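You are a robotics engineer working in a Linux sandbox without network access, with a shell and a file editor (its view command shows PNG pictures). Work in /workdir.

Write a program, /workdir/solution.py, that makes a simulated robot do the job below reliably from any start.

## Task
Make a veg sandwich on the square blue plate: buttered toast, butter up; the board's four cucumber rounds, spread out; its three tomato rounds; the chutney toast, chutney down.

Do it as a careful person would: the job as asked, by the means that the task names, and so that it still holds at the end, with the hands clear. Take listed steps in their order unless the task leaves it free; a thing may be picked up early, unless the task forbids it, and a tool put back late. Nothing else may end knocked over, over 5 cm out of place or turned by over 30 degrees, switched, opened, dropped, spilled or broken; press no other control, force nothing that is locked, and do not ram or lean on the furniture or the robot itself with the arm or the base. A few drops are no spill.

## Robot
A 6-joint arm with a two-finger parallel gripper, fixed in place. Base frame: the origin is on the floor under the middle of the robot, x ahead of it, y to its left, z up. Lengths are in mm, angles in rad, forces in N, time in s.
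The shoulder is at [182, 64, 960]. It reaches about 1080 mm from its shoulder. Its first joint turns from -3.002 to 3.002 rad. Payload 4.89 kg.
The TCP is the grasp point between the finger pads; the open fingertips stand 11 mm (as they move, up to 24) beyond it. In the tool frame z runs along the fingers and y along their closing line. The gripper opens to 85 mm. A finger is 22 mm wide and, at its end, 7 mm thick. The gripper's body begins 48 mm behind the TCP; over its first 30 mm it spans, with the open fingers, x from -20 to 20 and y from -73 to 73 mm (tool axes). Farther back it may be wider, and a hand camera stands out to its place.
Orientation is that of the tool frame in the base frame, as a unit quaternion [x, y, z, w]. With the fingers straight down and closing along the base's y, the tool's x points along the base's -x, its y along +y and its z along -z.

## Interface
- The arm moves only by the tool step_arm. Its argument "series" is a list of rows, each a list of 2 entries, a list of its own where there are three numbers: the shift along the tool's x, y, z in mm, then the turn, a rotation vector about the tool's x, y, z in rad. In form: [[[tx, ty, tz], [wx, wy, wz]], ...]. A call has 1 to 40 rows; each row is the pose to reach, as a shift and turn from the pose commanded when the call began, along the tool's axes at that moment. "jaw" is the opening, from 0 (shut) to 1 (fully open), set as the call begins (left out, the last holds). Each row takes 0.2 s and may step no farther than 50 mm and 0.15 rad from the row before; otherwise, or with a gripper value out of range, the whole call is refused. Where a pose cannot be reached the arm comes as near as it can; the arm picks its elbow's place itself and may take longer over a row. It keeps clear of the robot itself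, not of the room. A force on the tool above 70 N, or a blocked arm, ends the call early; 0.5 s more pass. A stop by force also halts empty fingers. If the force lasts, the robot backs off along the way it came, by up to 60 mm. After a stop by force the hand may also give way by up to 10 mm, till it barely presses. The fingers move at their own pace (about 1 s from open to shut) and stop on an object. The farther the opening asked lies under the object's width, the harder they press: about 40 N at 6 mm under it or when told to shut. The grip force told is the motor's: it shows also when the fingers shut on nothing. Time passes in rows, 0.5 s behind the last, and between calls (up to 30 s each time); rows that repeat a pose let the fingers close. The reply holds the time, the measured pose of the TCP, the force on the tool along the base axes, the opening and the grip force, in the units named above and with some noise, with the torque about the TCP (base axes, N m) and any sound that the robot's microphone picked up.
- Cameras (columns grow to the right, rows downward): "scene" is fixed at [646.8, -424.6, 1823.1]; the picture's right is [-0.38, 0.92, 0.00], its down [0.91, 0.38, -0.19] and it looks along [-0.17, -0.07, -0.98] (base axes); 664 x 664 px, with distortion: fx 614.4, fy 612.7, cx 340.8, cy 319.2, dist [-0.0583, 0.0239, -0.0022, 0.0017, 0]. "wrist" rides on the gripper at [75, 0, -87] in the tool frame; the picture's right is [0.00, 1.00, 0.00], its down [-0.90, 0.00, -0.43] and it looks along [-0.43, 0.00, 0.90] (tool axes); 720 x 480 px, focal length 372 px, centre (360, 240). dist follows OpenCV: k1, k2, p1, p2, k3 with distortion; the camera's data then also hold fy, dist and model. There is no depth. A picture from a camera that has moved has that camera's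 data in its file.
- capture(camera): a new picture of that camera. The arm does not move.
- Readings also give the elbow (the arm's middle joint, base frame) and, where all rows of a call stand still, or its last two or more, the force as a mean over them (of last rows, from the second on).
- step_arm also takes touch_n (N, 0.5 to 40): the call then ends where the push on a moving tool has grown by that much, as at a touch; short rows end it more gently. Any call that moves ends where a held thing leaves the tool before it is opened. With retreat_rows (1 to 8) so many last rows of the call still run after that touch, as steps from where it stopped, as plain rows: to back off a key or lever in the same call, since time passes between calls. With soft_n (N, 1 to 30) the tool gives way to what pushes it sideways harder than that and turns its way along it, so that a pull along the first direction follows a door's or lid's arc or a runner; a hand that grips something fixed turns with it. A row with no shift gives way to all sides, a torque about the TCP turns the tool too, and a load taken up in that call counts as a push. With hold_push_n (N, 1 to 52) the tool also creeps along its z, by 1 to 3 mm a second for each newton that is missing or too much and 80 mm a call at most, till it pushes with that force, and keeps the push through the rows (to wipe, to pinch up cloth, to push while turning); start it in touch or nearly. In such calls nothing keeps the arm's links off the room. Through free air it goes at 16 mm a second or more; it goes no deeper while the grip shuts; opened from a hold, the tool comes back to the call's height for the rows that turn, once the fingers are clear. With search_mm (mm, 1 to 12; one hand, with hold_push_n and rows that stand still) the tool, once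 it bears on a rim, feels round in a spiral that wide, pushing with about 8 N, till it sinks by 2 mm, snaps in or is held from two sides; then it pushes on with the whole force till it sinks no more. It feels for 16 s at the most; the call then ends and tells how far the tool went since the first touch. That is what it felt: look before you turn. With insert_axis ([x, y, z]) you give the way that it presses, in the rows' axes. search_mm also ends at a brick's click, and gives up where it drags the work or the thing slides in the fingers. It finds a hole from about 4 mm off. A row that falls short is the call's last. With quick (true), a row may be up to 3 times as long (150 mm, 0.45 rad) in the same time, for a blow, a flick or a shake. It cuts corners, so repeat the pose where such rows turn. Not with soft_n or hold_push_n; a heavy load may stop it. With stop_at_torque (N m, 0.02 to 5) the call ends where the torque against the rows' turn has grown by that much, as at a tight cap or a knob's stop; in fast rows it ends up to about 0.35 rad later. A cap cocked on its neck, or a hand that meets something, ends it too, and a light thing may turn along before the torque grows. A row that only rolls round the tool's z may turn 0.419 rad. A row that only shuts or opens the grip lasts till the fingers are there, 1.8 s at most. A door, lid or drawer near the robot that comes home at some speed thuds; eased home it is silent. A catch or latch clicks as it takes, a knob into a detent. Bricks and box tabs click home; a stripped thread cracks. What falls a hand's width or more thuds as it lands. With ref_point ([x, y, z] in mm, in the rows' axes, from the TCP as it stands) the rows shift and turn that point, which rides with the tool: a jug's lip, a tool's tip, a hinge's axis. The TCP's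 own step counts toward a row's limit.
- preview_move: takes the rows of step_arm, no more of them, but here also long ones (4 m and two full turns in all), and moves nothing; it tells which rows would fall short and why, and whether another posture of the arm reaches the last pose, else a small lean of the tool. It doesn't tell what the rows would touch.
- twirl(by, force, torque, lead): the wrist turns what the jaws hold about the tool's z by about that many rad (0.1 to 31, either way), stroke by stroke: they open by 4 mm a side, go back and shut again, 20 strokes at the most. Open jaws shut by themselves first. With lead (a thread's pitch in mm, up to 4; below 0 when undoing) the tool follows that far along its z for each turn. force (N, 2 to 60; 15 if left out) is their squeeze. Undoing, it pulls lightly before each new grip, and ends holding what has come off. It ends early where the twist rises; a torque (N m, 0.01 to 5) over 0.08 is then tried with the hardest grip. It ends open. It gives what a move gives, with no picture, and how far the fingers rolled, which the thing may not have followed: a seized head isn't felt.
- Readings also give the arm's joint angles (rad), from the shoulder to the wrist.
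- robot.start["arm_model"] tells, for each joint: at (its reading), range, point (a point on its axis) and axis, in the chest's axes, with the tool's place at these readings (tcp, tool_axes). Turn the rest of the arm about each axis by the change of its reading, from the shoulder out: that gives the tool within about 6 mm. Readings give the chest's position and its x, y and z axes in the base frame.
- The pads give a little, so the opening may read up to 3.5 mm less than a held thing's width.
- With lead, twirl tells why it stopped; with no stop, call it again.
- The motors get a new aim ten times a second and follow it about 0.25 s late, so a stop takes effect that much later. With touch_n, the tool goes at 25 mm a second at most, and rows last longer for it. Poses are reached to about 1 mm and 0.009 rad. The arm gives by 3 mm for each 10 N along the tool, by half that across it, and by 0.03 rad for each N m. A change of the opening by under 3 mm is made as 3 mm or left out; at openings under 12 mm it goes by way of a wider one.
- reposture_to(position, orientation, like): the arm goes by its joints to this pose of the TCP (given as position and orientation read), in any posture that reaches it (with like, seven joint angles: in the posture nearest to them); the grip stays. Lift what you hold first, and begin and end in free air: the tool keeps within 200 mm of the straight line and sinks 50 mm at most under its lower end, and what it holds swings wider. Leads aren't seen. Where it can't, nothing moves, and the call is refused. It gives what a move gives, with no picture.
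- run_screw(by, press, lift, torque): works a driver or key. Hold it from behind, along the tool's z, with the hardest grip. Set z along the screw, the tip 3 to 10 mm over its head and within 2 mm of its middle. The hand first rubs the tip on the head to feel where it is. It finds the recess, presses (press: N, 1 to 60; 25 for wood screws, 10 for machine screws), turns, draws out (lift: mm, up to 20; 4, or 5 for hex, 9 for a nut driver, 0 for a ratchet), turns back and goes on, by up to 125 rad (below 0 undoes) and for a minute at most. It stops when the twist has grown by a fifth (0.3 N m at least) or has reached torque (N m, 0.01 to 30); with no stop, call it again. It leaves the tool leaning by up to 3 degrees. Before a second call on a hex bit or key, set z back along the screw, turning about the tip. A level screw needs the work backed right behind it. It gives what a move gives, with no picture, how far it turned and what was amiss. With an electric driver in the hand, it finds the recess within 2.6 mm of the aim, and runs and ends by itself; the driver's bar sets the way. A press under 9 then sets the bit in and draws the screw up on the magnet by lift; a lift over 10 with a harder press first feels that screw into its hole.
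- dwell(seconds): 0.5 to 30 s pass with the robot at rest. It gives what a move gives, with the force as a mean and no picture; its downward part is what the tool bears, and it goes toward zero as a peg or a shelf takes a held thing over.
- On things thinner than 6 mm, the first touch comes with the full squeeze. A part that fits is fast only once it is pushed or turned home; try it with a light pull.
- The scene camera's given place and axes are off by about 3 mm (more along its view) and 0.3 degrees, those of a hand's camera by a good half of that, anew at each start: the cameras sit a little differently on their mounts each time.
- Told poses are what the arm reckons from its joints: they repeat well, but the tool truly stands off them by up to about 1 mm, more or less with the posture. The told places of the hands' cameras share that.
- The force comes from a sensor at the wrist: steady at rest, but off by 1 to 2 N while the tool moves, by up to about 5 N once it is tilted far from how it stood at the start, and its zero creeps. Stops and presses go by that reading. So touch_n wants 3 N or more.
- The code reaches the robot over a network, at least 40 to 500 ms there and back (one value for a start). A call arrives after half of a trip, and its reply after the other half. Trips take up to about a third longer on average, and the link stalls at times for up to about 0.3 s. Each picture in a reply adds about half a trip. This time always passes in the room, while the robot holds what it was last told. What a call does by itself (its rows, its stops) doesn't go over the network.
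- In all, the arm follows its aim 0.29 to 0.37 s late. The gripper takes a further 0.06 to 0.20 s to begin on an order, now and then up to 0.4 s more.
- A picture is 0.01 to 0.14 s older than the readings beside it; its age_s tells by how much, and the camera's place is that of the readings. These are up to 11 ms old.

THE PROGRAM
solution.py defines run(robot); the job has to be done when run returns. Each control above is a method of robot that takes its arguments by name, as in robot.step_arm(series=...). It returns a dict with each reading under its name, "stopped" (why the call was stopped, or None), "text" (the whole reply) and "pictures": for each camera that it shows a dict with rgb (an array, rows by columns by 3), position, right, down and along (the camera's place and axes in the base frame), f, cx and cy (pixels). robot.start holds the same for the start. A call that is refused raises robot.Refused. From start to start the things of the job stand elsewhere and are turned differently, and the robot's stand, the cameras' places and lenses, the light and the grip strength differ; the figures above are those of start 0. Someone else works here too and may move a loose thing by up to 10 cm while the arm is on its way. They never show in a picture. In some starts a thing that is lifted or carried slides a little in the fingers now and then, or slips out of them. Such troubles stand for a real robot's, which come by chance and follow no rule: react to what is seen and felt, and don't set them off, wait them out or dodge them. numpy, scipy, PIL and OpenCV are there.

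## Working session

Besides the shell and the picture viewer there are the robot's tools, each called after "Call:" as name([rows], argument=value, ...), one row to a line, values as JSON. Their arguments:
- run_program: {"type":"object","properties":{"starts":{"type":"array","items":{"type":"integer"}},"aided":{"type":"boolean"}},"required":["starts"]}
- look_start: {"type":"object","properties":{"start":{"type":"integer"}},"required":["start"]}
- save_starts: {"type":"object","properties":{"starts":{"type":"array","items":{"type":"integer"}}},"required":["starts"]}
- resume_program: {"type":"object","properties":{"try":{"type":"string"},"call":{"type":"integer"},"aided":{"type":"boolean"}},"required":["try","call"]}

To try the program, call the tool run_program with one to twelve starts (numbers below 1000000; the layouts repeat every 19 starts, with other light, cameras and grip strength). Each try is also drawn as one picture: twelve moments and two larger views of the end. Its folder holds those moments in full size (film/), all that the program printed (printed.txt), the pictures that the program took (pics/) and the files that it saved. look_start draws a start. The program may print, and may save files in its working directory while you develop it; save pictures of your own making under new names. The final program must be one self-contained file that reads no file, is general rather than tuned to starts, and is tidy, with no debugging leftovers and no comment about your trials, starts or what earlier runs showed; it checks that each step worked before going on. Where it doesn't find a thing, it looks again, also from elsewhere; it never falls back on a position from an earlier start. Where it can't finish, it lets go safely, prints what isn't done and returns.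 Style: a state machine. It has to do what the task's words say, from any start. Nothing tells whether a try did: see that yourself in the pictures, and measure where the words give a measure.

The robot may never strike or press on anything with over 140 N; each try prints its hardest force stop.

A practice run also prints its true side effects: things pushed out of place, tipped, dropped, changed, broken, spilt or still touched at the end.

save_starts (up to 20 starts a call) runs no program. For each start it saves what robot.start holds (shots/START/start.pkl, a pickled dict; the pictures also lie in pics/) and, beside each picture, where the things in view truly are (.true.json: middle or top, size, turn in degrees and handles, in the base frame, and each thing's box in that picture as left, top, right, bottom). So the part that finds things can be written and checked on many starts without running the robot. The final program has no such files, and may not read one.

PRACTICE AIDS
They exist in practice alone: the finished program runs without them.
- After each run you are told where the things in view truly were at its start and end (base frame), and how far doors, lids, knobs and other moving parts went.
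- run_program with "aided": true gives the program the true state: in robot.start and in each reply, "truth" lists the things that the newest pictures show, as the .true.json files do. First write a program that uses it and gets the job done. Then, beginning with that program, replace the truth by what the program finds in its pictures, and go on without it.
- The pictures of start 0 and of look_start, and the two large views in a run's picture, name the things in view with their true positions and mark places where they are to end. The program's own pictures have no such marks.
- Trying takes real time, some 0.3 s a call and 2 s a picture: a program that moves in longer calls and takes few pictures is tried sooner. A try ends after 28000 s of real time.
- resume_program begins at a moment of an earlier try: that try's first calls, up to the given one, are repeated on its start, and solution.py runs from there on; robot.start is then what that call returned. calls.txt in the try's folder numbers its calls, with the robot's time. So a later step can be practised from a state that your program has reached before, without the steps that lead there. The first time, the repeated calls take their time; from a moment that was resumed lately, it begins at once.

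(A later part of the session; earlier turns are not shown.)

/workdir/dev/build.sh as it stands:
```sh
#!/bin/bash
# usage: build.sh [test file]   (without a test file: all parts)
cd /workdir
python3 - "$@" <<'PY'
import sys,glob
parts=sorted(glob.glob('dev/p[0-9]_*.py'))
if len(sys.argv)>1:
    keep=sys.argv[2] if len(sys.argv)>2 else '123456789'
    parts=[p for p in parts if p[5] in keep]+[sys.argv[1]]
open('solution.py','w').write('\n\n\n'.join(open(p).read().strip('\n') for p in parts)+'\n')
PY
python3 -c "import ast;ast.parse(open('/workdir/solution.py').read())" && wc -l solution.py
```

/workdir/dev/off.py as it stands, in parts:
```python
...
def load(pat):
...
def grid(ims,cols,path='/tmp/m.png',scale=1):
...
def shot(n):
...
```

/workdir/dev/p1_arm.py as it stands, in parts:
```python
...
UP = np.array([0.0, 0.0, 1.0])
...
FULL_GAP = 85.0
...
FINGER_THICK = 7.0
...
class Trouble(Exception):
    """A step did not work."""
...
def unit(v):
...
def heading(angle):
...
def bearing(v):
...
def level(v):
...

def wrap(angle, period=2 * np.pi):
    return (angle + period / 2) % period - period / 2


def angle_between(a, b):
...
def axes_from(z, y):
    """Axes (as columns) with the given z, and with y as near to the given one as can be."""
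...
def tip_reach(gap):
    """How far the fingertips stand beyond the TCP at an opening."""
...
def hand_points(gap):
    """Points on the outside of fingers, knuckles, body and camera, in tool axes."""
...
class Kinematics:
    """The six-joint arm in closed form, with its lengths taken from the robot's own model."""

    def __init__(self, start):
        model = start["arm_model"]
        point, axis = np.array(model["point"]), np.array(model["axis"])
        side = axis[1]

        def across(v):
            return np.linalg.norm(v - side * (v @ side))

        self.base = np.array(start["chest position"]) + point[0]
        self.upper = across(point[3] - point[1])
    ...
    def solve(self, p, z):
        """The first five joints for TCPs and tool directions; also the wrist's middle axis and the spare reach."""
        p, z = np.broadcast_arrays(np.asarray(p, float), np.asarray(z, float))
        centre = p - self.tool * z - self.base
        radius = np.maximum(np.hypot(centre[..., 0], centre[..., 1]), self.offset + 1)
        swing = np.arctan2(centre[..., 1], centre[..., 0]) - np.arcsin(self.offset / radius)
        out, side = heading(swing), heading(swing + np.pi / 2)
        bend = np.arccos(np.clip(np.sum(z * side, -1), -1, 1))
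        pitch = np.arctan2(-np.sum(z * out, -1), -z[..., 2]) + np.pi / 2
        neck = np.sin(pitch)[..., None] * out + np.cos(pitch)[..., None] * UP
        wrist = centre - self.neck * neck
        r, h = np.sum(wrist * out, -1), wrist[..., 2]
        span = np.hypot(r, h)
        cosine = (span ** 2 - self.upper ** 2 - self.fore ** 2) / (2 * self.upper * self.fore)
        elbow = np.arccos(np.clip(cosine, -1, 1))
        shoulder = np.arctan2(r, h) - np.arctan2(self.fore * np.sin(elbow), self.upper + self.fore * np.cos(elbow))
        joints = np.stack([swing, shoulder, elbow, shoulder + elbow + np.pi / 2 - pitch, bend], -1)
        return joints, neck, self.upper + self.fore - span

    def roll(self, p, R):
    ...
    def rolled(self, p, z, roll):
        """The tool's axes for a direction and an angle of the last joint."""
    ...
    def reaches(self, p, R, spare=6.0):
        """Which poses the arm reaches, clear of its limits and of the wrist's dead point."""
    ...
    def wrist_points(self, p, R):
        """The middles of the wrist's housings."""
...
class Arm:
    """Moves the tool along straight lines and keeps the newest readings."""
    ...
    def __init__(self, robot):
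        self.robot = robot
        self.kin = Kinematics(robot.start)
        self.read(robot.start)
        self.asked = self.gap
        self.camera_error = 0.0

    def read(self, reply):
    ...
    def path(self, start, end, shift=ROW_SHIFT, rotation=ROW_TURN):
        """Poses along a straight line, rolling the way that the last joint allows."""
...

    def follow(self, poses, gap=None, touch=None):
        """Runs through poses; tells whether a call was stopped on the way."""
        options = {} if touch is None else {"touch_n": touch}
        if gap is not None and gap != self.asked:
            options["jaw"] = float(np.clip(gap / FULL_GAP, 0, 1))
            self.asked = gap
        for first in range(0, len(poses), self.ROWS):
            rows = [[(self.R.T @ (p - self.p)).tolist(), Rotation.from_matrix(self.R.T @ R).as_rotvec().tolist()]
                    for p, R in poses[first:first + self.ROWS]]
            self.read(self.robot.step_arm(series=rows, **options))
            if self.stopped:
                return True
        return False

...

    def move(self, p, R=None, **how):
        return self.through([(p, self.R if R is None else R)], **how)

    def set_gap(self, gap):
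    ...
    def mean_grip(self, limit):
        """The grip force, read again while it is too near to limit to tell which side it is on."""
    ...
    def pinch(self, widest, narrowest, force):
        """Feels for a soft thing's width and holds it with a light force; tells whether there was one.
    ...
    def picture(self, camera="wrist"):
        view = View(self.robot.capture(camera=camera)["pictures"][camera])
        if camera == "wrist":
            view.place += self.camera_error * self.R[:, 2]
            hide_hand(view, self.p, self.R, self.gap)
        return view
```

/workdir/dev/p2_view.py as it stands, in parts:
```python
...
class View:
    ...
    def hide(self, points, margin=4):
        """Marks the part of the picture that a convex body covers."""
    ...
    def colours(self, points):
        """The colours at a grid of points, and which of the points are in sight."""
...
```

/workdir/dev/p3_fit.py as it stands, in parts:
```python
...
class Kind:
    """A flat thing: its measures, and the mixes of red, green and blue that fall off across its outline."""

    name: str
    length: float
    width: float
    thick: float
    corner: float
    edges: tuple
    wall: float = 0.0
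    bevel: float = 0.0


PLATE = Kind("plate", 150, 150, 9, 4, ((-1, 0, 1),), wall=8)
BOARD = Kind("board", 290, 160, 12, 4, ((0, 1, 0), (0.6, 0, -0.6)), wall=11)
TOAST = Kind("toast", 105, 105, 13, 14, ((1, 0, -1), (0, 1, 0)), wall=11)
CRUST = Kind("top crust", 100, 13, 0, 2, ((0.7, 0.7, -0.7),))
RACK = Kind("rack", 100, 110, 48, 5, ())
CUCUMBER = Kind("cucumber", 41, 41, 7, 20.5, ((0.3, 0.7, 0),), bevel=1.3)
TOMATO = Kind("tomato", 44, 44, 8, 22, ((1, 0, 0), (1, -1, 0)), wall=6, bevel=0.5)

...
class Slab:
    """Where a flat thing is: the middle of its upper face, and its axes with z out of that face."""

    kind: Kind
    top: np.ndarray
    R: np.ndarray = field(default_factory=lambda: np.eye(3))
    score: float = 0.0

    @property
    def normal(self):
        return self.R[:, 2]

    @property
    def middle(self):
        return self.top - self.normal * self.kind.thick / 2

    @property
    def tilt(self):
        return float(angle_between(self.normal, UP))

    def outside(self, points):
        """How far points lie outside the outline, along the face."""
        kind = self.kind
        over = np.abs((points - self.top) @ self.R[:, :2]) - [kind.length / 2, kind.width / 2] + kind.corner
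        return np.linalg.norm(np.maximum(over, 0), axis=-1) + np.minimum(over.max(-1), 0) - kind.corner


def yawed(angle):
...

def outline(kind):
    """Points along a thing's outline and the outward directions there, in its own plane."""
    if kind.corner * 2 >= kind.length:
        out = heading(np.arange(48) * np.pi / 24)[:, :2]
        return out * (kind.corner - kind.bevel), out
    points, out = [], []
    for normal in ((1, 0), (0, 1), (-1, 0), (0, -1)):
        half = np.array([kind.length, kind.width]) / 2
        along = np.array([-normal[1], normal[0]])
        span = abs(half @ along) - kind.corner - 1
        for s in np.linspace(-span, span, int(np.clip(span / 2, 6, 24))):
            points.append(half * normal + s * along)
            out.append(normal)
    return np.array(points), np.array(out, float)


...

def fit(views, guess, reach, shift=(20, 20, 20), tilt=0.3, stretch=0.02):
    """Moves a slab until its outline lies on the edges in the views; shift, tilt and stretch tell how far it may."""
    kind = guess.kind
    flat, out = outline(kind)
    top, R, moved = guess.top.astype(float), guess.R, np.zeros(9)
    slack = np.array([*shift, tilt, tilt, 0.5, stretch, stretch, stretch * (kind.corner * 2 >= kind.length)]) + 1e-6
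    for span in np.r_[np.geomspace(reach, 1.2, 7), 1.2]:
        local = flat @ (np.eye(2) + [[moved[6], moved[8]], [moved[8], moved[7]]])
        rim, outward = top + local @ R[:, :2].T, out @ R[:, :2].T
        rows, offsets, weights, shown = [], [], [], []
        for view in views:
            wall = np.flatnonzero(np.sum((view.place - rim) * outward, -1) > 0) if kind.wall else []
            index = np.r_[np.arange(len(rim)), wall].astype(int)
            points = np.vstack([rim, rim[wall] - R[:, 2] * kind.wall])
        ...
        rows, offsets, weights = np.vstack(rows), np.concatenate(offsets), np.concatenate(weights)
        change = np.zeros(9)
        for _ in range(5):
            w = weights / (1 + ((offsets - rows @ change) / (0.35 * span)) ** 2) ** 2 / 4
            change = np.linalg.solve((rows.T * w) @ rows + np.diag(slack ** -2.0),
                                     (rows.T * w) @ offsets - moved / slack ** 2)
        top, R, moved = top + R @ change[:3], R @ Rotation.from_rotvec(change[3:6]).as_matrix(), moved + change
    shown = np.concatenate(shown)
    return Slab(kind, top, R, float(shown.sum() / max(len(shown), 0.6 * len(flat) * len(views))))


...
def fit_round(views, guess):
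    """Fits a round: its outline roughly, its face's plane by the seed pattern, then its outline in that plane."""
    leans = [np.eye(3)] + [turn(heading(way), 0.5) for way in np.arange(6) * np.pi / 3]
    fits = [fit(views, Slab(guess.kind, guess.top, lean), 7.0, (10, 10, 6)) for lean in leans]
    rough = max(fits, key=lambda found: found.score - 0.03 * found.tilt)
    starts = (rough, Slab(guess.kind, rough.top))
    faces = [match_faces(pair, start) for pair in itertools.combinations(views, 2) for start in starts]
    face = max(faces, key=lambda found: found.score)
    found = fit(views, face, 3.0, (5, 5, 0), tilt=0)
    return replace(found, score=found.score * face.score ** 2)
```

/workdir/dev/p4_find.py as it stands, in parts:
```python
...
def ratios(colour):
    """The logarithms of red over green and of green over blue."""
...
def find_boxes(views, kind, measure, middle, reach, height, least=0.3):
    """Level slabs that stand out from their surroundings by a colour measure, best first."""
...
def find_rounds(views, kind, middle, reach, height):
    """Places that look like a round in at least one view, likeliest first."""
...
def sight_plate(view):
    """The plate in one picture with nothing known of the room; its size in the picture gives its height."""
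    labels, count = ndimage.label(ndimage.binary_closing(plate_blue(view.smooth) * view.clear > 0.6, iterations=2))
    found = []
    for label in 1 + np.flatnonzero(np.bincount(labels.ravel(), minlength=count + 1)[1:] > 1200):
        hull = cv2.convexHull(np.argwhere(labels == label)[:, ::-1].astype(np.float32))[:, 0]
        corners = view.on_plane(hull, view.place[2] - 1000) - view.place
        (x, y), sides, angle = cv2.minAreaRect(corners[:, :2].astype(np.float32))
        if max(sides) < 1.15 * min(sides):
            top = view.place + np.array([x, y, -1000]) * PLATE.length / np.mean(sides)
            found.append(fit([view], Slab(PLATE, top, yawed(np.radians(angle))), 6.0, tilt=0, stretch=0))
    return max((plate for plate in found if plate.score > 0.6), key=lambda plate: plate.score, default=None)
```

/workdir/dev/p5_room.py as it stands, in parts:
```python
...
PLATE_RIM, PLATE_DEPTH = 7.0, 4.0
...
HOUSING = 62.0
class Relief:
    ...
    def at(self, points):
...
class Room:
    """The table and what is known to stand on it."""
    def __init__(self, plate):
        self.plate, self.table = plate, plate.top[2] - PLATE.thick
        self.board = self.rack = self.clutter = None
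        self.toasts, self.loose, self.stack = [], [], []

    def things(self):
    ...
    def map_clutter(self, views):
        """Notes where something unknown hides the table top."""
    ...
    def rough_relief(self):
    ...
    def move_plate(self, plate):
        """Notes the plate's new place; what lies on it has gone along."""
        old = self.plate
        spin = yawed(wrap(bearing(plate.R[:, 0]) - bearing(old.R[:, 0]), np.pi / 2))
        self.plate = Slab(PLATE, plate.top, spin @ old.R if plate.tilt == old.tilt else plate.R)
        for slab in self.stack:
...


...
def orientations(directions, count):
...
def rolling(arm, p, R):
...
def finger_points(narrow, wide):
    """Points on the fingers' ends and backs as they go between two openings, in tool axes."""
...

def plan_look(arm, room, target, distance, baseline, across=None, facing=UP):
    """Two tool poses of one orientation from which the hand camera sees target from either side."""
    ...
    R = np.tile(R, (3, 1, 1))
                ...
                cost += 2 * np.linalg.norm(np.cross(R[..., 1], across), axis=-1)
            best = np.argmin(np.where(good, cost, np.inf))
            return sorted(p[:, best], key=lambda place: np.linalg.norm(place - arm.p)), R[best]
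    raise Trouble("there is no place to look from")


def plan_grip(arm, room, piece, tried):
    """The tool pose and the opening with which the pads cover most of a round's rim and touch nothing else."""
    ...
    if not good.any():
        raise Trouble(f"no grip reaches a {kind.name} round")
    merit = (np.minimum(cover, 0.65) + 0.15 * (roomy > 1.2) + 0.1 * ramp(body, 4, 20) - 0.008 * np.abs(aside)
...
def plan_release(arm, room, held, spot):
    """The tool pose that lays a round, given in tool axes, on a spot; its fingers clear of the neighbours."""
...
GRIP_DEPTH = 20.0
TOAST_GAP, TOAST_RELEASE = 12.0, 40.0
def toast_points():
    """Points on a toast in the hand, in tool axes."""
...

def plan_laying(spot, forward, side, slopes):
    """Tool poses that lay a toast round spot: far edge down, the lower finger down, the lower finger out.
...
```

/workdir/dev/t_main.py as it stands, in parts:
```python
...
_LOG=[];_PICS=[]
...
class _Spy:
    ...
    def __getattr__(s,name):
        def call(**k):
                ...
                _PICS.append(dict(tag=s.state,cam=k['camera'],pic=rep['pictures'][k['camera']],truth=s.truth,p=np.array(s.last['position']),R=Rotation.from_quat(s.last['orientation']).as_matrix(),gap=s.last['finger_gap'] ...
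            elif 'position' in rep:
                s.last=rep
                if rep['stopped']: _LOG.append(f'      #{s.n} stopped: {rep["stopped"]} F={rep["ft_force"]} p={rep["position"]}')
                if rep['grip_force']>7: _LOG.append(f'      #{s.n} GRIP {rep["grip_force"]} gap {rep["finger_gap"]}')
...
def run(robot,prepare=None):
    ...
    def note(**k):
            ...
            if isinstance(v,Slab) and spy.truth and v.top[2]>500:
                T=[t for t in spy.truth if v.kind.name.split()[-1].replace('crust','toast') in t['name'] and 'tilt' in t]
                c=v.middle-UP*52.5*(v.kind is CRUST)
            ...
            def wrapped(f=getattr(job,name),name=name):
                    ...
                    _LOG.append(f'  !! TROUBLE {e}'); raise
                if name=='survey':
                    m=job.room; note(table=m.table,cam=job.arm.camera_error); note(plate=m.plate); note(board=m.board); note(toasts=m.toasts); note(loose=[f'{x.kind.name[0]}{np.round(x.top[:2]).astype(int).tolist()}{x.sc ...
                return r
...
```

```bash
cd /workdir; python3 - <<'E'
import re
def sub(f,a,b,n=1):
    s=open(f).read(); assert s.count(a)>=1,(f,a); open(f,'w').write(s.replace(a,b) if n==0 else s.replace(a,b,n))
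f='dev/p1_arm.py'
sub(f,'''        return joints, neck, self.upper + self.fore - span
''','''        return joints, neck, np.minimum(self.upper + self.fore - span, r + np.maximum(h, 0) - self.BODY)
''')
sub(f,'''    """The six-joint arm in closed form, with its lengths taken from the robot's own model."""
''','''    """The six-joint arm in closed form, with its lengths taken from the robot's own model."""

    BODY = 245.0
''')
sub(f,'''"""The first five joints for TCPs and tool directions; also the wrist's middle axis and the spare reach."""''',
'''"""The first five joints for TCPs and tool directions, the wrist's middle axis, and the wrist's room."""''')
sub(f,"self.camera_error = 0.0","self.camera_error = np.zeros(3)")
sub(f,"view.place += self.camera_error * self.R[:, 2]","view.place += self.R @ self.camera_error")
s=open(f).read()
a=s.index("    def follow(self"); b=s.index("    def move(self")
s=s[:a]+'''    def route(self, poses, **steps):
        corners = [(self.p, self.R)] + [(np.asarray(p, float), R) for p, R in poses]
        return sum((self.path(a, b, **steps) for a, b in zip(corners, corners[1:])), [])

    def rows(self, poses):
        return [[(self.R.T @ (p - self.p)).tolist(), Rotation.from_matrix(self.R.T @ R).as_rotvec().tolist()]
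                for p, R in poses]

    def allows(self, poses):
        """Asks the robot whether it could go through these poses."""
        try:
            reply = self.robot.preview_move(series=self.rows(self.route(poses, shift=200, rotation=0.6)))
        except self.robot.Refused:
            return False
        return "would fall short" not in reply

    def follow(self, poses, gap=None, touch=None):
        """Runs through poses; tells whether a call was stopped on the way."""
        options = {} if touch is None else {"touch_n": touch}
        if gap is not None and gap != self.asked:
            options["jaw"] = float(np.clip(gap / FULL_GAP, 0, 1))
            self.asked = gap
        for first in range(0, len(poses), self.ROWS):
            self.read(self.robot.step_arm(series=self.rows(poses[first:first + self.ROWS]), **options))
            if self.stopped:
                return True
        return False

    def through(self, poses, gap=None, touch=None, **steps):
        return self.follow(self.route(poses, **steps), gap, touch)

'''+s[b:]
open(f,'w').write(s)

f='dev/p3_fit.py'
sub(f,"def fit(views, guess, reach, shift=(20, 20, 20), tilt=0.3, stretch=0.02):\n    \"\"\"Moves a slab until its outline lies on the edges in the views; shift, tilt and stretch tell how far it may.\"\"\"",
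'''def fit(views, guess, reach, shift=(20, 20, 20), tilt=0.0, spin=0.5, in_sight=0.6):
    """Moves a slab until its outline lies on the edges in the views, as far as shift, tilt and spin allow.

    The score is the share of the outline that shows, of at least the share that has to be in_sight.
    """''')
sub(f,"slack = np.array([*shift, tilt, tilt, 0.5, stretch, stretch, stretch * (kind.corner * 2 >= kind.length)]) + 1e-6",
"slack = np.array([*shift, tilt, tilt, spin, *[kind.oval] * 3]) + 1e-6")
sub(f,"0.6 * len(flat) * len(views)","in_sight * len(flat) * len(views)")
sub(f,"    bevel: float = 0.0\n","    bevel: float = 0.0\n    oval: float = 0.0\n")
sub(f,"bevel=1.3)","bevel=1.3, oval=0.02)")
sub(f,"bevel=0.5)","bevel=0.5, oval=0.02)")
sub(f,"lean), 7.0, (10, 10, 6))","lean), 7.0, (10, 10, 6), tilt=0.3)")
sub(f,"3.0, (5, 5, 0), tilt=0)","3.0, (5, 5, 0))")
sub(f,'''    def outside(self, points):''','''    @property
    def lowest(self):
        corners = np.array(list(itertools.product((-0.5, 0.5), (-0.5, 0.5), (-1, 0))))
        return self.top[2] + np.min(corners * [self.kind.length, self.kind.width, self.kind.thick] @ self.R[2])

    def outside(self, points):''')
f='dev/p4_find.py'
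sub(f,"6.0, tilt=0, stretch=0))","6.0))")
open(f,'a').write('''

def face_signs(view, points):
    """How green and how mottled a patch of toast is: chutney is green, butter smooth and bare toast mottled."""
    colour = view.colours(points)[0]
    shade = np.log(colour[..., 1:].mean(-1) + 10)
    mottle = np.median(np.abs(cv2.GaussianBlur(shade, (0, 0), 1.2) - cv2.GaussianBlur(shade, (0, 0), 4.0)))
    return -ratios(np.median(colour, axis=(0, 1)))[0], mottle


def upright_signs(views, crust):
    """The signs of both faces of a toast in the rack: first of the face that the crust's y points out of."""
    patch = np.stack(np.meshgrid(np.arange(-28, 29), np.arange(18, 45)), -1) @ [crust.R[:, 0], -UP]
    signs = []
    for outward in (crust.R[:, 1], -crust.R[:, 1]):
        view = max(views, key=lambda view: view.place @ outward)
        signs.append(face_signs(view, crust.top + outward * TOAST.thick / 2 + patch))
    return np.array(signs).T
''')
f='dev/p5_room.py'
sub(f,"across=None, facing=UP):","across=None, facing=UP, unlike=None):")
sub(f,'''            best = np.argmin(np.where(good, cost, np.inf))
            return sorted''','''            if unlike is not None:
                cost += R[..., 1] @ unlike[:, 1]
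            best = np.argmin(np.where(good, cost, np.inf))
            return sorted''')
sub(f,"self.plate, self.table = plate, plate.top[2] - PLATE.thick","self.plate, self.table = plate, plate.lowest")
sub(f,"self.plate = Slab(PLATE, plate.top, spin @ old.R if plate.tilt == old.tilt else plate.R)","self.plate = Slab(PLATE, plate.top, axes_from(plate.normal, spin @ old.R[:, 1]))")
E
cat > dev/p6_job.py <<'E'
# ------------------------------------------------------------------- the job

BUTTERED, CHUTNEY = "buttered toast", "chutney toast"
STEPS = [BUTTERED] + [CUCUMBER.name] * 4 + [TOMATO.name] * 3 + [CHUTNEY]
SLOPES = {BUTTERED: (0.49, 0.66), CHUTNEY: (0.33, 0.56)}
# Where the rounds go, from the middle of the toast: forward (the way the toasts are laid) and to the left.
SPOTS = {CUCUMBER: ((25, 25), (25, -25), (-25, 25), (-25, -25)),
         TOMATO: ((13.5, 23.8), (13.5, -23.8), (-27.5, 0))}


class State(Enum):
    FIND_PLATE = auto()
    SURVEY = auto()
    CALIBRATE = auto()
    CHOOSE = auto()
    TAKE_TOAST = auto()
    LAY_TOAST = auto()
    CHECK_TOAST = auto()
    TAKE_ROUND = auto()
    LAY_ROUND = auto()
    CHECK_ROUND = auto()
    RECOVER = auto()
    END = auto()


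@dataclass
class Hold:
    """What the fingers hold, in tool axes, and the pose in which they took it."""

    slab: Slab
    p: np.ndarray
    R: np.ndarray

    @property
    def points(self):
        return toast_points() if self.slab.kind is TOAST else self.slab.middle + [[0, 0, 12]]


class Sandwich:
    """One method for each state; it returns the next state or raises Trouble."""

    PATIENCE = 7

    def __init__(self, robot):
        self.robot, self.arm, self.room = robot, Arm(robot), None
        self.calibrated = False
        self.laying_yaw = 0.0
        self.hold = self.unchecked = None
        self.mistaken, self.tried_grips = [], []

    def run(self):
        state, troubles, progress = State.FIND_PLATE, [], 0
        while state is not State.END:
            try:
                state = getattr(self, state.name.lower())()
            except (Trouble, self.robot.Refused) as trouble:
                troubles.append(str(trouble))
                state = State.RECOVER if len(troubles) < self.PATIENCE else State.END
            if self.done > progress:
                troubles, progress = [], self.done
        self.withdraw()
        if self.done < len(STEPS):
            print(f"Not done: {', '.join(STEPS[self.done:])}. The last trouble: {troubles[-1]}.")

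    # ---- what is done and what is next

    @property
    def done(self):
        return len(self.room.stack) - bool(self.unchecked) if self.room else 0

    @property
    def step(self):
        return STEPS[self.done]

    def laid(self, kind):
        return [slab for slab in self.room.stack if slab.kind is kind]

    def wanted(self, kind):
        return len(SPOTS[kind]) - len(self.laid(kind))

    def forward(self, yaw=None):
        """The way in which toasts are laid, square to the plate or to the toast on it."""
        base = self.room.stack[0] if self.room.stack else self.room.plate
        wish = bearing(self.room.plate.R[:, 0]) + (self.laying_yaw if yaw is None else yaw)
        return heading(wish + wrap(bearing(base.R[:, 0]) - wish, np.pi / 2))

    def floor(self, step):
        """The middle of the surface on which a step's thing comes to lie."""
        if step == BUTTERED:
            return self.room.plate.top - UP * PLATE_DEPTH
        return self.room.stack[0].top + UP * sum(kind.thick for kind in SPOTS if STEPS.index(kind.name) < STEPS.index(step))

    def free_spot(self, kind):
        forward = self.forward()
        spots = self.floor(kind.name) + np.array(SPOTS[kind]) @ [forward, np.cross(UP, forward)]
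        return next(spot for spot in spots if all(apart(spot, slab.top) > 20 for slab in self.laid(kind)))

    # ---- moving and looking

    def travel(self, p, R, gap=None, via=()):
        """Goes to a pose along the lowest way that clears everything, and on through further poses."""
        arm, relief = self.arm, self.room.rough_relief()
        points = np.vstack([hand_points(max(arm.gap, gap or 0)), self.hold.points if self.hold else np.empty((0, 3))])

        def raised(place, axes, height):
            place = place + UP * max(0, height - place[2])
            for _ in range(10):
                if not arm.kin.reaches(place, axes, spare=2):
                    place = place - 8 * unit(level(place - arm.kin.base))
            return place, axes

        for height in min(arm.p[2], p[2]) + np.arange(0, 301, 15):
            ends = raised(arm.p, arm.R, height), raised(p, R, height)
            places, axes = (np.array(part) for part in zip(*arm.path(*ends, shift=15)))
            if relief.clearance(places, axes, points).min() > 15:
                break
        corners = [end for end, given in zip(ends, (arm.p, p)) if end[0][2] > given[2] + 1]
        self.go([*corners, (p, R), *via], gap=gap, shift=25 if self.hold else 40)

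    def go(self, poses, **how):
        stopped = self.arm.through(poses, **how)
        if stopped or np.linalg.norm(self.arm.p - poses[-1][0]) > 4:
            raise Trouble(f"the arm did not get where it should ({self.arm.stopped or 'out of reach'})")

    def look(self, target, distance, baseline, **how):
        """Two pictures of a target from either side."""
        places, R = plan_look(self.arm, self.room, target, distance, baseline, **how)
        views = []
        for place in places:
            self.travel(place, R, gap=FULL_GAP)
            views.append(self.arm.picture())
        return views

    def track_plate(self, views, in_sight=0.6):
        """Follows the plate, which may have been moved since it was last seen."""
        plate = self.room.plate
        found = fit(views, plate, 4.0, (5, 5, 0), spin=0.03, in_sight=in_sight)
        if found.score < 0.6:
            guesses = find_boxes(views, PLATE, plate_blue, plate.top, 260, plate.top[2])
            fits = [fit(views, guess, 8.0, (10, 10, 0), in_sight=in_sight) for guess in guesses[:2]]
            found = max(fits + [found], key=lambda other: other.score)
        self.note(plate=found)
        if found.score < 0.5:
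            raise Trouble("the plate is not where it was seen")
        self.room.move_plate(found)

    def let_go(self):
        """Puts back what the fingers still hold, opens them and backs off."""
        arm, hold = self.arm, self.hold
        if hold and arm.mean_grip(0.4) > 0.3:
            try:
                if hold.slab.kind is TOAST:
                    self.go([(arm.p + 70 * UP, axes_from(-UP, np.cross(-UP, arm.R[:, 0])))], shift=20)
                self.travel(hold.p - (62 if hold.slab.kind is TOAST else 25) * hold.R[:, 2], hold.R)
                arm.move(hold.p - hold.R[:, 2], hold.R, shift=4, touch=3)
            except Trouble:
                arm.move(arm.p - 150 * UP, shift=5, touch=3)
        self.hold = None
        arm.set_gap(min(FULL_GAP, arm.gap + 8))
        arm.move(arm.p - 35 * arm.R[:, 2] + 10 * UP)

    def withdraw(self):
        if self.room:
            arm = self.arm
            if self.hold or arm.p[2] < self.room.table + 60:
                self.let_go()
            inward = unit(level(arm.kin.base - self.room.plate.top))
            arm.move(arm.p + UP * max(0, self.room.table + 200 - arm.p[2]) + 30 * inward)

    # ---- states: learning the room

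    def find_plate(self):
        arm = self.arm
        for swing in (0.0, 0.6, -1.2):
            if swing:
                spin = yawed(swing)
                arm.move(arm.kin.base + spin @ (arm.p - arm.kin.base) + 30 * UP, spin @ arm.R)
            for camera in ("scene", "wrist"):
                plate = sight_plate(arm.picture(camera))
                if plate:
                    self.room = Room(plate)
                    return State.SURVEY
        raise Trouble("the blue plate is not to be seen")

    def survey(self):
        room = self.room
        views = self.look(room.plate.top, 340, 180)
        if self.calibrated:
            self.track_plate(views)
        else:
            plate = settled(fit(views, fit(views, room.plate, 20.0, (30, 30, 30)), 6.0, tilt=0.1))
            self.room = room = Room(plate) if plate.score > 0.5 else None
            if not room:
                raise Trouble("the plate is not where it was seen")
        scene = self.arm.picture("scene")
        seen = sight_plate(scene)
        if seen:
            scene.place += room.plate.top - seen.top
        boards = find_boxes([scene, *views], BOARD, pale_wood, room.plate.top, 560, room.table + BOARD.thick)
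        if not boards:
            raise Trouble("the board is not to be seen")
        views += self.look(boards[0].top, 410, 220, across=boards[0].R[:, 0])
        room.board = fit(views, boards[0], 10.0, (20, 20, 0))
        self.list_toasts([scene, *views])
        self.list_rounds([scene, *views])
        room.map_clutter(views)
        return State.CHOOSE if self.calibrated else State.CALIBRATE

    def list_toasts(self, views):
        room = self.room
        middle, reach = (room.rack.top, 170) if room.rack else (room.plate.top, 380)
        crusts = find_boxes(views, CRUST, crust_orange, middle, reach, room.table + 109, 0.25)
        room.toasts = crusts[:2 - len(self.laid(TOAST))]
        if len(room.toasts) == 2:
            middle = level(room.toasts[0].top + room.toasts[1].top) / 2
            room.rack = Slab(RACK, middle + UP * (room.table + RACK.thick), room.toasts[0].R)

    def list_rounds(self, views):
        room = self.room
        room.loose = []
        for kind in SPOTS:
            found = find_rounds(views, kind, (room.plate.top + room.board.top) / 2, 460, room.table + 14)
            for piece in found:
                away = min(room.board.outside(piece.top), room.plate.outside(piece.top))
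                piece.score *= float(np.interp(away, [50, 230], [1, 0]))
                if room.rack and room.rack.outside(piece.top) < 25:
                    piece.score *= 0.2
                if any(apart(piece.top, slab.top) < 14 for slab in self.laid(kind) + self.mistaken):
                    piece.score = 0
            found = sorted((piece for piece in found if piece.score > 0.1), key=lambda piece: -piece.score)
            room.loose += found[:self.wanted(kind)]

    def calibrate(self):
        """Learns how the hand camera sits: sees the plate with the hand turned both ways, then touches it."""
        arm, room = self.arm, self.room
        plates, hands = [], [None]
        for _ in range(2):
            views = self.look(room.plate.top, 250, 150, unlike=hands[-1])
            plates.append(settled(fit(views, room.plate, 8.0, tilt=0.1)))
            hands.append(arm.R)
        if min(plate.score for plate in plates) < 0.5 or apart(plates[0].top, plates[1].top) > 14:
            raise Trouble("the plate is not where it was seen")
        room.plate = replace(plates[1], top=(plates[0].top + plates[1].top) / 2)
        height = room.plate.top[2] + self.feel_plate()
        rows = np.vstack([np.column_stack([-R, np.eye(3)[:, :2]]) for R in hands[1:]])
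        solution = np.linalg.lstsq(rows, np.concatenate([plate.top - UP * height for plate in plates]), rcond=0.2)[0]
        arm.camera_error, room.plate.top = solution[:3], np.r_[solution[3:], height]
        rise, room.table = room.plate.lowest - room.table, room.plate.lowest
        for slab in room.things()[1:]:
            slab.top = slab.top + UP * rise
        self.calibrated = True
        self.note(error=arm.camera_error, table=room.table, plate=room.plate)
        return State.CHOOSE

    def feel_plate(self):
        """Touches the plate's floor; tells how much higher it is than it looked."""
        arm, room, gap = self.arm, self.room, 20.0
        plate = room.plate
        spots = plate.top + np.array([(0, 0), (30, 0), (-30, 0), (0, 30), (0, -30)]) @ plate.R[:, :2].T
        spot = max(spots, key=lambda spot: min([55] + [apart(spot, piece.top) for piece in room.loose]))
        p = spot + UP * (tip_reach(gap) - PLATE_DEPTH)
        R = orientations(plate.normal[None] * -1, 24)
        R = R[np.argmin(np.where(arm.kin.reaches(p, R), rolling(arm, p, R), np.inf))]
        self.travel(p + 60 * UP, R, gap=gap, via=[(p + 9 * UP, R)])
        if not arm.move(p - 9 * UP, R, shift=2, touch=3):
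            raise Trouble("the plate is not at the height where it was seen")
        rise = arm.p[2] - p[2]
        self.go([(p + 50 * UP, R)])
        return rise

    def choose(self):
        if self.unchecked:
            return self.unchecked
        if self.done == len(STEPS):
            return State.END
        return State.TAKE_TOAST if self.step in SLOPES else State.TAKE_ROUND

    def recover(self):
        if not self.room:
            return State.FIND_PLATE
        self.let_go()
        return State.SURVEY

    # ---- states: the toasts

    def take_toast(self):
        arm, room, name = self.arm, self.room, self.step
        crust, spread = self.find_toast(name)
        p = crust.top + UP * (tip_reach(TOAST_GAP) - GRIP_DEPTH)
        R, up = self.choose_laying(name, p, spread)
        self.travel(p + 45 * UP, R, gap=32.0)
        self.go([(p, R)], shift=5, touch=4)
        if not arm.pinch(13.6, 10.6, 1.4):
            raise Trouble(f"the fingers did not find the {name}")
        room.toasts = [other for other in room.toasts if other is not crust]
        self.hold = Hold(toast_in_hand(up), p, R)
        self.go([(p + 62 * UP, R)], shift=12)
        return State.LAY_TOAST

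    def find_toast(self, name):
        """The top crust of a toast in the rack, and the way that its spread faces."""
        room = self.room
        if not room.toasts:
            raise Trouble("no toast is to be seen in the rack")
        middle = np.mean([crust.top for crust in room.toasts], axis=0)
        views = self.look(middle - 30 * UP, 230, 230, across=room.toasts[0].R[:, 1])
        guesses = find_boxes(views, CRUST, crust_orange, middle, 180, middle[2], 0.25)[:len(room.toasts)]
        crusts = [fit(views, guess, 4.0, (5, 5, 2)) for guess in guesses]
        room.toasts = [crust for crust in crusts if crust.score > 0.4]
        for crust in room.toasts:
            green, mottle = upright_signs(views, crust)
            self.note(crust=crust, green=green, mottle=mottle * 100)
            if (np.ptp(green) > 0.1 and green.max() > 0) == (name == CHUTNEY):
                face = np.argmax(green) if name == CHUTNEY else np.argmin(mottle)
                return crust, crust.R[:, 1] * (1 - 2 * face)
        raise Trouble(f"the {name} is not in the rack")

    def choose_laying(self, name, p, spread):
        """Settles from where a toast is laid; tells the hand's axes at the rack, and whether its y then points up."""
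        arm, room = self.arm, self.room
        outward = unit(level(room.plate.top - arm.kin.base))
        options = []
        for yaw, way in itertools.product(np.arange(4) * np.pi / 2, (-1, 1)):
            R, up = axes_from(-UP, spread * way), way if name == BUTTERED else -way
            poses = plan_laying(self.floor(name), self.forward(yaw), up, SLOPES[name])
            clearance = laying_clearance(arm, room, poses)
            if arm.kin.reaches(p, R) and clearance > -3:
                merit = min(clearance, 3) + 2 * self.forward(yaw) @ outward - 0.1 * rolling(arm, p, R)
                options.append((merit + 5 * (name == CHUTNEY and yaw == self.laying_yaw), yaw, R, up, poses))
        self.note(options=[o[:2] for o in options])
        for _, yaw, R, up, poses in sorted(options, key=lambda option: -option[0]):
            if arm.allows(poses):
                self.laying_yaw = yaw
                return R, up
        raise Trouble(f"there is no room to lay the {name}")

    def lay_toast(self):
        arm, name = self.arm, self.step
        up = np.sign(self.hold.slab.normal[1])
        *tilting, _, _, _ = plan_laying(self.floor(name), self.forward(), up, SLOPES[name])
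        self.travel(*tilting[0], via=tilting[1:])
        for _ in range(3):
            self.track_plate([arm.picture()], in_sight=0.3)
            self.note(scene=arm.picture("scene"))
            *_, over, (p, R), lowered, out = plan_laying(self.floor(name), self.forward(), up, SLOPES[name])
            if apart(over[0], arm.p) < 8:
                break
            self.go([over], shift=20)
        if arm.mean_grip(0.5) < 0.4:
            raise Trouble(f"the {name} slipped out of the fingers")
        self.go([(p + 10 * UP, R)], shift=20)
        arm.move(p + (1.5 if name == BUTTERED else -3) * UP, R, shift=2.5, touch=3)
        arm.set_gap(TOAST_RELEASE)
        self.note_laid(Slab(TOAST, self.floor(name) + UP * TOAST.thick, yawed(bearing(self.forward()))), State.CHECK_TOAST)
        arm.move(*lowered, shift=5, rotation=0.04, touch=4)
        arm.move(*out, shift=4)
        self.go([(out[0] - 30 * self.forward() + 70 * UP, out[1])])
        return State.CHECK_TOAST

    def note_laid(self, slab, check):
        self.room.stack.append(slab)
        self.hold, self.unchecked = None, check

    def check_toast(self):
        room, name = self.room, self.step
        views = self.look(room.stack[-1].top, 260, 150)
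        self.track_plate(views)
        expected = room.stack[-1]
        toast = fit(views, expected, 12.0, (15, 15, 3), tilt=0.05)
        patch = toast.top + np.stack(np.meshgrid(*[np.arange(-28, 29)] * 2), -1) @ toast.R[:, :2].T
        self.note(toast=toast, off=toast.top - expected.top, signs=np.array([face_signs(view, patch) for view in views]) * [1, 100])
        room.stack[-1] = Slab(TOAST, level(toast.top) + UP * expected.top[2], yawed(bearing(toast.R[:, 0])))
        self.unchecked = None
        return State.CHOOSE

    # ---- states: the rounds

    def take_round(self):
        arm, room = self.arm, self.room
        choices = [piece for piece in room.loose if piece.kind.name == self.step]
        if not choices:
            raise Trouble(f"a {self.step} is not to be seen")
        piece = self.measure_round(max(choices, key=lambda piece: piece.score))
        kind = piece.kind
        p, R, gap = plan_grip(arm, room, piece, self.tried_grips)
        self.tried_grips.append(R[:, 1])
        self.travel(p - 40 * R[:, 2], R, gap=gap, via=[(p - 14 * R[:, 2], R)])
        if arm.move(p, R, shift=2.5, touch=3.5):
            self.note(touched=arm.p - p)
            if np.linalg.norm(arm.p - p) > 3:
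                raise Trouble(f"the fingers met something on their way to a {kind.name}")
            arm.move(arm.p - 1.2 * R[:, 2], R)
        if not arm.pinch(kind.width + 1.6, kind.width - 5, 1.0):
            raise Trouble(f"the fingers did not find a {kind.name}")
        self.hold = Hold(Slab(kind, (piece.top - arm.p) @ arm.R * [1, 0, 1], arm.R.T @ piece.R), arm.p, arm.R)
        self.note(gap=arm.gap, grip=arm.grip, lean=np.degrees(angle_between(R[:, 2], -UP)), held=self.hold.slab)
        room.loose = [other for other in room.loose if other is not piece]
        self.go([(p - 30 * R[:, 2], R)], shift=10)
        return State.LAY_ROUND

    def measure_round(self, guess):
        """Looks closely at a round, from other sides too if need be, and at what lies next to it."""
        room, views, piece = self.room, [], guess
        for attempt in range(3):
            facing = unit(UP + 0.45 * heading(2.5 * attempt) * (attempt > 0))
            pair = self.look(guess.top, 185, 130, facing=facing)
            views += pair
            near = [other for other in find_rounds(views, guess.kind, guess.top, 60, guess.top[2]) if other.score > 0.25
                    and all(apart(other.top, slab.top) > 14 for slab in self.laid(guess.kind))]
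            piece = fit_round(pair, min(near or [guess], key=lambda other: apart(other.top, guess.top)))
            self.note(piece=piece)
            if piece.score > 0.5 or not near:
                break
        if piece.score < 0.35:
            self.mistaken.append(guess)
            raise Trouble(f"a {guess.kind.name} is not where it was seen")
        others = [other for other in room.loose if other is not guess and apart(other.top, piece.top) > 14]
        for index, other in enumerate(others):
            if apart(other.top, piece.top) < 75:
                others[index] = max(fit_round(views, other), replace(other, score=0.35), key=lambda slab: slab.score)
        room.loose = others + [piece]
        room.board = fit(views, room.board, 4.0, (3, 3, 0), spin=0.01)
        return piece

    def lay_round(self):
        arm, room, hold = self.arm, self.room, self.hold
        kind = hold.slab.kind
        p, R = plan_release(arm, room, hold.slab, self.free_spot(kind))
        for _ in range(3):
            self.travel(p + 40 * UP, R)
            view = arm.picture()
            seen = fit([view], Slab(kind, arm.p + arm.R @ hold.slab.top, arm.R @ hold.slab.R), 5.0, (4, 4, 1.5), tilt=0.1, in_sight=0.4)
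            self.note(seen=seen, slid=(seen.top - arm.p) @ arm.R - hold.slab.top, grip=arm.grip)
            if seen.score > 0.5:
                hold.slab = Slab(kind, (seen.top - arm.p) @ arm.R * [1, 0, 1], arm.R.T @ seen.R)
            elif arm.mean_grip(0.4) < 0.3:
                raise Trouble(f"a {kind.name} slipped out of the fingers")
            view.hide(seen.top + outline(kind)[0] * 1.1 @ seen.R[:, :2].T)
            self.track_plate([view], in_sight=0.25)
            spot = self.free_spot(kind)
            p, R = plan_release(arm, room, hold.slab, spot)
            if apart(p, arm.p) < 10:
                break
        self.go([(p + 25 * UP, R), (p + 8 * UP, R)], shift=15)
        arm.move(p, R, shift=2.5, touch=3)
        arm.set_gap(arm.gap + 6)
        self.note_laid(Slab(kind, spot + UP * kind.thick), State.CHECK_ROUND)
        self.go([(arm.p + 30 * UP, R)], shift=15)
        return State.CHECK_ROUND

    def check_round(self):
        room = self.room
        views = self.look(self.floor(self.step), 230, 130)
        self.track_plate(views)
        expected = room.stack[-1]
        found = fit_round(views, expected)
        self.note(found=found, off=found.top - expected.top, flat=fit(views, expected, 5.0, (5, 5, 1.5)))
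        if found.score > 0.4:
            room.stack[-1] = found
        self.unchecked, self.tried_grips = None, []
        return State.CHOOSE

    def note(self, **what):
        pass


def run(robot):
    Sandwich(robot).run()
E
python3 - <<'E'
def sub(f,a,b,n=1):
    s=open(f).read(); assert s.count(a)>=1,(f,a); open(f,'w').write(s.replace(a,b) if n==0 else s.replace(a,b,n))
import os; os.chdir('/workdir')
sub('dev/p1_arm.py','def wrap(','def apart(a, b):\n    return float(np.linalg.norm(level(a - b)))\n\n\ndef wrap(')
sub('dev/p3_fit.py','Kind("cucumber"','Kind("cucumber round"'); sub('dev/p3_fit.py','Kind("tomato"','Kind("tomato round"')
sub('dev/p3_fit.py','def outline(kind):','''def settled(slab):
    """The slab, set level if it is within the error of measuring it."""
    return slab if slab.tilt > 0.02 else replace(slab, R=yawed(bearing(slab.R[:, 0])))


def outline(kind):''')
f='dev/p5_room.py'
sub(f,'{kind.name} round','{kind.name}',0)
s=open(f).read()
a=s.index('def plan_laying'); 
s=s[:a]+'''def toast_in_hand(up):
    """The toast as the fingers take it; up tells whether the tool's y (1) or its opposite (-1) is to end on top."""
    middle = tip_reach(TOAST_GAP) - GRIP_DEPTH + TOAST.length / 2
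    return Slab(TOAST, np.array([0, up * TOAST.thick / 2, middle]), axes_from([0, up, 0], UP))


def plan_laying(spot, forward, up, slopes):
    """Tool poses that lay a toast round spot: from hanging to tilted, far edge down, lower finger down, and out."""
    def sloping(slope):
        return axes_from(forward * np.cos(slope) - UP * np.sin(slope), (forward + UP) * up)

    first, second = map(sloping, slopes)
    far_edge = spot + forward * (TOAST.length / 2 - 4)
    set_down = far_edge + first @ [0, up * TOAST.thick / 2, GRIP_DEPTH - TOAST.length - tip_reach(TOAST_GAP)]
    tilting = [(set_down + UP * (60 + 75 * np.sin(slope - slopes[0])), sloping(slope))
               for slope in np.linspace(np.pi / 2, slopes[0], 5)]
    fingertip = spot + 3 * UP - forward * (TOAST.length / 2 - GRIP_DEPTH + 9)
    lowered = fingertip + second @ [0, up * (TOAST_RELEASE / 2 + FINGER_THICK), -tip_reach(TOAST_RELEASE)]
    return tilting + [(set_down, first), (lowered, second), (lowered - 22 * forward + 2 * UP, second)]


def laying_clearance(arm, room, poses):
    """How far the hand and the wrist keep from everything while a toast is laid."""
    p, R = (np.array(part) for part in zip(*poses))
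    if not arm.kin.reaches(p, R).all():
        return -np.inf
    hand = np.vstack([finger_points(TOAST_RELEASE, TOAST_RELEASE)[40:70], hand_points(TOAST_RELEASE)[4:]])
    wrist = arm.kin.wrist_points(p, R)
    return min(room.relief(room.plate.top, 420, 2.0, 6.0).clearance(p[-2:], R[-2:], hand).min(),
               np.min(wrist[..., 2] - HOUSING - room.rough_relief().at(wrist)))
'''
open(f,'w').write(s)
f='dev/t_main.py'
sub(f,"v.kind.name.split()[-1].replace('crust','toast') in t['name']","v.kind.name.replace('top crust','toast').replace('plate','blue plate') in t['name']")
sub(f,"if name=='survey':\n                    m=job.room; note(table=m.table,cam=job.arm.camera_error); note(plate=m.plate); note(board=m.board); note(toasts=m.toasts);","if name=='survey':\n                    m=job.room; note(table=m.table,plate=m.plate); note(board=m.board); note(toasts=m.toasts);")
sub(f,"            elif 'position' in rep:","            elif name=='preview_move': _LOG.append('      preview '+rep['text'][:110])\n            elif 'position' in rep:\n                if 'out of reach' in rep['text']: _LOG.append(f'      #{s.n} '+[l for l in rep['text'].splitlines() if 'out of reach' in l][0][45:200])")
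sub(f,"""stopped: {rep["stopped"]} F=""","""stopped: {rep["stopped"][:70]} F=""")
E
dev/build.sh dev/t_main.py
```

```text
1411 solution.py
```

Call:
run_program(starts=[22], aided=true)

```text
start 22: the program ran to its end; ended at 121 s after 95 calls; force stops 0; side effects: none; picture: runs/019_start22/film.png
truly, at the start (base frame, mm): buttered toast middle [118.0, -464.0, 816.0], turned 176.0 degrees; cucumber round middle [729.0, -430.0, 775.0], turned -128.0 degrees; cucumber round middle [542.0, -550.0, 775.0], turned 63.0 degrees; cucumber round middle [537.0, -431.0, 775.0], turned 10.0 degrees; cucumber round middle [446.0, -458.0, 774.0], turned 171.0 degrees; tomato round middle [642.0, -534.0, 776.0], turned 163.0 degrees; tomato round middle [418.0, -545.0, 764.0], turned 170.0 degrees; tomato round middle [736.0, -574.0, 776.0], turned 88.0 degrees; chutney toast middle [114.0, -520.0, 816.0], turned 176.0 degrees; square blue plate middle [296.0, -468.0, 764.0], turned 2.0 degrees; pale wooden board middle [595.0, -495.0, 766.0], turned 180.0 degrees
truly, at the end (base frame, mm): buttered toast middle [118.0, -464.0, 816.0], turned 176.0 degrees; cucumber round middle [729.0, -430.0, 775.0], turned -128.0 degrees; cucumber round middle [542.0, -550.0, 775.0], turned 63.0 degrees; cucumber round middle [537.0, -431.0, 775.0], turned 10.0 degrees; cucumber round middle [446.0, -458.0, 774.0], turned 171.0 degrees; tomato round middle [642.0, -534.0, 776.0], turned 163.0 degrees; tomato round middle [418.0, -545.0, 764.0], turned 170.0 degrees; tomato round middle [736.0, -574.0, 776.0], turned 88.0 degrees; chutney toast middle [114.0, -520.0, 816.0], turned 176.0 degrees; square blue plate middle [296.0, -468.0, 764.0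], turned 2.0 degrees; toast rack middle [116.0, -492.0, 784.0], turned 176.0 degrees; steel chutney spoon middle [79.0, -738.0, 766.0], turned 84.0 degrees; bread slice middle [232.0, -738.0, 786.0]; bread slice middle [230.0, -741.0, 773.0]; plate of spare bread middle [230.0, -740.0, 769.0], turned 40.0 degrees
Not done: buttered toast, cucumber round, cucumber round, cucumber round, cucumber round, tomato round, tomato round, tomato round, chutney toast. The last trouble: the arm did not get where it should (out of reach).
troubles: ['the arm did not get where it should (out of reach)', 'the arm did not get where it should (out of reach)', 'the arm did not get where it should (out of reach)', 'the arm did not get where it should (out of reach)', 'the arm did not get where it should (out of reach)', 'the arm did not get where it should (out of reach)', 'the arm did not get where it should (out of reach)']
```

```bash
cd /workdir; head -30 runs/019_start22/log.txt | cut -c1-250
```

```text
#0 find_plate (pic 0)
#1 survey (pic 1)
    table=759.12 plate=plate[295.8, -471.0, 763.6] t0 y1 s1.00  <err [-0.2, -3.0, -0.4] t0 y2>
    board=board[595.3, -496.3, 765.1] t0 y-0 s0.64  <err [0.3, -1.3, -0.9] t0 y180>
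    toasts=[top c[120.8, -463.5, 868.1] t0 y174 s0.85, top c[118.3, -521.0, 868.1] t0 y174 s0.81]
    loose=[c[734, -430]0.99, c[538, -434]0.86, c[544, -552]0.85, c[448, -458]0.63, t[740, -576]0.94, t[640, -540]0.74, t[420, -548]0.54]
#10 calibrate (pic 6)
      #20 stopped: stopped in row 7: the force on the tool changed by as much as was aske F=[0.0, -0.3, 1.1] p=[296.1, -468.6, 789.2]
    error=[0.46, 1.39, -1.65] table=760.08 plate=plate[295.7, -469.1, 764.6] t0 y1 s0.99  <err [-0.3, -1.1, 0.6] t0 y2>
#21 take_toast (pic 10)
      #22 n: row 9 (row 9: the arm would meet the robot's body; short by 5.0 mm and 0.017 rad)
  !! TROUBLE the arm did not get where it should (out of reach)
#22 recover (pic 10)
      #24 n: row 1 (row 1: the arm would meet the robot's body; short by 18.0 mm and 0.0 rad)
#24 survey (pic 10)
    plate=plate[295.7, -469.1, 764.6] t0 y1 s1.00  <err [-0.3, -1.1, 0.6] t0 y2>
    table=760.08 plate=plate[295.7, -469.1, 764.6] t0 y1 s0.00  <err [-0.3, -1.1, 0.6] t0 y2>
    board=board[594.4, -496.0, 766.1] t0 y-0 s0.79  <err [-0.6, -1.0, 0.1] t0 y180>
    toasts=[top c[117.0, -519.8, 869.1] t0 y174 s0.71, top c[122.0, -464.8, 869.1] t0 y174 s0.43]
    loose=[c[733, -431]0.99, c[539, -431]0.96, c[545, -551]0.89, c[449, -457]0.89, t[739, -575]0.86, t[641, -535]0.84, t[419, -545]0.53]
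#33 take_toast (pic 15)
      #34 n: row 18 (row 18: the arm would meet the robot's body; short by 20.0 mm and 0.07 rad)
  !! TROUBLE the arm did not get where it should (out of reach)
#34 recover (pic 15)
      #36 n: row 1 (row 1: the arm would meet the robot's body; short by 15.0 mm and 0.0 rad)
#36 survey (pic 15)
    plate=plate[295.6, -469.2, 764.6] t0 y1 s1.00  <err [-0.4, -1.2, 0.6] t0 y2>
    table=760.08 plate=plate[295.6, -469.2, 764.6] t0 y1 s0.00  <err [-0.4, -1.2, 0.6] t0 y2>
    board=board[593.9, -495.9, 766.1] t0 y-0 s0.78  <err [-1.1, -0.9, 0.1] t0 y180>
    toasts=[top c[117.0, -519.8, 869.1] t0 y174 s0.70, top c[122.0, -464.8, 869.1] t0 y174 s0.44]
```

```bash
cd /workdir; cat > /tmp/t.py <<'E'
import pickle,re
def run(robot):
    arm=Arm(robot); k=arm.kin; k.BODY=0; rng=np.random.default_rng(0); out=[]
    while len(out)<150:
        way=rng.uniform(-1.6,-0.9); z=unit(-UP+heading(rng.uniform(0,6.3))*np.tan(rng.uniform(0,1.0))); h=rng.uniform(780,1080)
        p=k.base*[1,1,0]+heading(way)*650+UP*h
        R=k.rolled(p,z,rng.uniform(-3,3))
        poses=arm.route([(p,R)],shift=300,rotation=0.9); n=len(poses)
        poses+=[(p-heading(way)*15*i,R) for i in range(1,41-n)]
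        try: t=robot.preview_move(series=arm.rows(poses))['text']
        except robot.Refused as e: print(e); continue
        m=re.search(r'\(row (\d+): ([^;]*); short by ([\d.]+)',t)
        if m and int(m[1])>n: out.append((poses[int(m[1])-1][0]+heading(way)*float(m[3]),R,m[2]))
        else: out.append((None,None,t[:80]))
    pickle.dump(out,open('probe.pkl','wb'))
E
dev/build.sh /tmp/t.py 12
```

```text
333 solution.py
```

Call:
run_program(starts=[22], aided=true)

```text
start 22: the program ran to its end; ended at 9 s after 150 calls; force stops 0; side effects: none; picture: runs/020_start22/film.png
truly, at the start (base frame, mm): buttered toast middle [118.0, -464.0, 816.0], turned 176.0 degrees; cucumber round middle [729.0, -430.0, 775.0], turned -128.0 degrees; cucumber round middle [542.0, -550.0, 775.0], turned 63.0 degrees; cucumber round middle [537.0, -431.0, 775.0], turned 10.0 degrees; cucumber round middle [446.0, -458.0, 774.0], turned 171.0 degrees; tomato round middle [642.0, -534.0, 776.0], turned 163.0 degrees; tomato round middle [418.0, -545.0, 764.0], turned 170.0 degrees; tomato round middle [736.0, -574.0, 776.0], turned 88.0 degrees; chutney toast middle [114.0, -520.0, 816.0], turned 176.0 degrees; square blue plate middle [296.0, -468.0, 764.0], turned 2.0 degrees; pale wooden board middle [595.0, -495.0, 766.0], turned 180.0 degrees
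truly, at the end (base frame, mm): buttered toast middle [118.0, -464.0, 816.0], turned 176.0 degrees; cucumber round middle [729.0, -430.0, 775.0], turned -128.0 degrees; cucumber round middle [542.0, -550.0, 775.0], turned 63.0 degrees; cucumber round middle [537.0, -431.0, 775.0], turned 10.0 degrees; cucumber round middle [446.0, -458.0, 774.0], turned 171.0 degrees; tomato round middle [642.0, -534.0, 776.0], turned 163.0 degrees; tomato round middle [418.0, -545.0, 764.0], turned 170.0 degrees; tomato round middle [736.0, -574.0, 776.0], turned 88.0 degrees; chutney toast middle [114.0, -520.0, 816.0], turned 176.0 degrees; square blue plate middle [296.0, -468.0, 764.0], turned 2.0 degrees; pale wooden board middle [595.0, -495.0, 766.0], turned 180.0 degrees
```

```bash
cd /workdir; cat > /tmp/a.py <<'E'
exec(open('/workdir/dev/off.py').read())
s,T=shot(3); k=Kinematics(s)
P=pickle.load(open('runs/020_start22/probe.pkl','rb'))
from collections import Counter
print(Counter(x[2][:50] if x[0] is not None else 'none:'+x[2][:20] for x in P))
im=np.full((600,1200,3),255,np.uint8)
rows=[]
for p,R,t in P:
    if p is None or 'body' not in t: continue
    w=k.wrist_points(p,R)-k.base; j=k.solve(p,R[:,2])[0]
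    r=np.linalg.norm(w[:,:2],axis=1); r0=np.linalg.norm(w[:,:2]+[60,0],axis=1)
    rows.append((w[3,2],r[3],r0[3],r[2],r[1],w[1,2],j[2],j[0]))
    for i,c in ((3,(255,0,0)),(2,(0,160,0)),(1,(0,0,255))):
        cv2.circle(im,(int(r[i]),int(400-w[i,2])),3,c,-1); cv2.circle(im,(600+int(r0[i]),int(400-w[i,2])),3,c,-1)
for x in range(0,1200,100): cv2.line(im,(x,0),(x,600),(200,200,200))
for y in range(0,600,100): cv2.line(im,(0,y),(1200,y),(200,200,200))
grid([im],1)
E
python3 /tmp/a.py
```

```text
Counter({"the arm would meet the robot's body": 97, 'none:would fall short: ro': 39, 'joint 6 at its end (1 is at the shoulder)': 7, 'none:every row is in reac': 4, 'joint 1 at its end (1 is at the shoulder)': 3})
```

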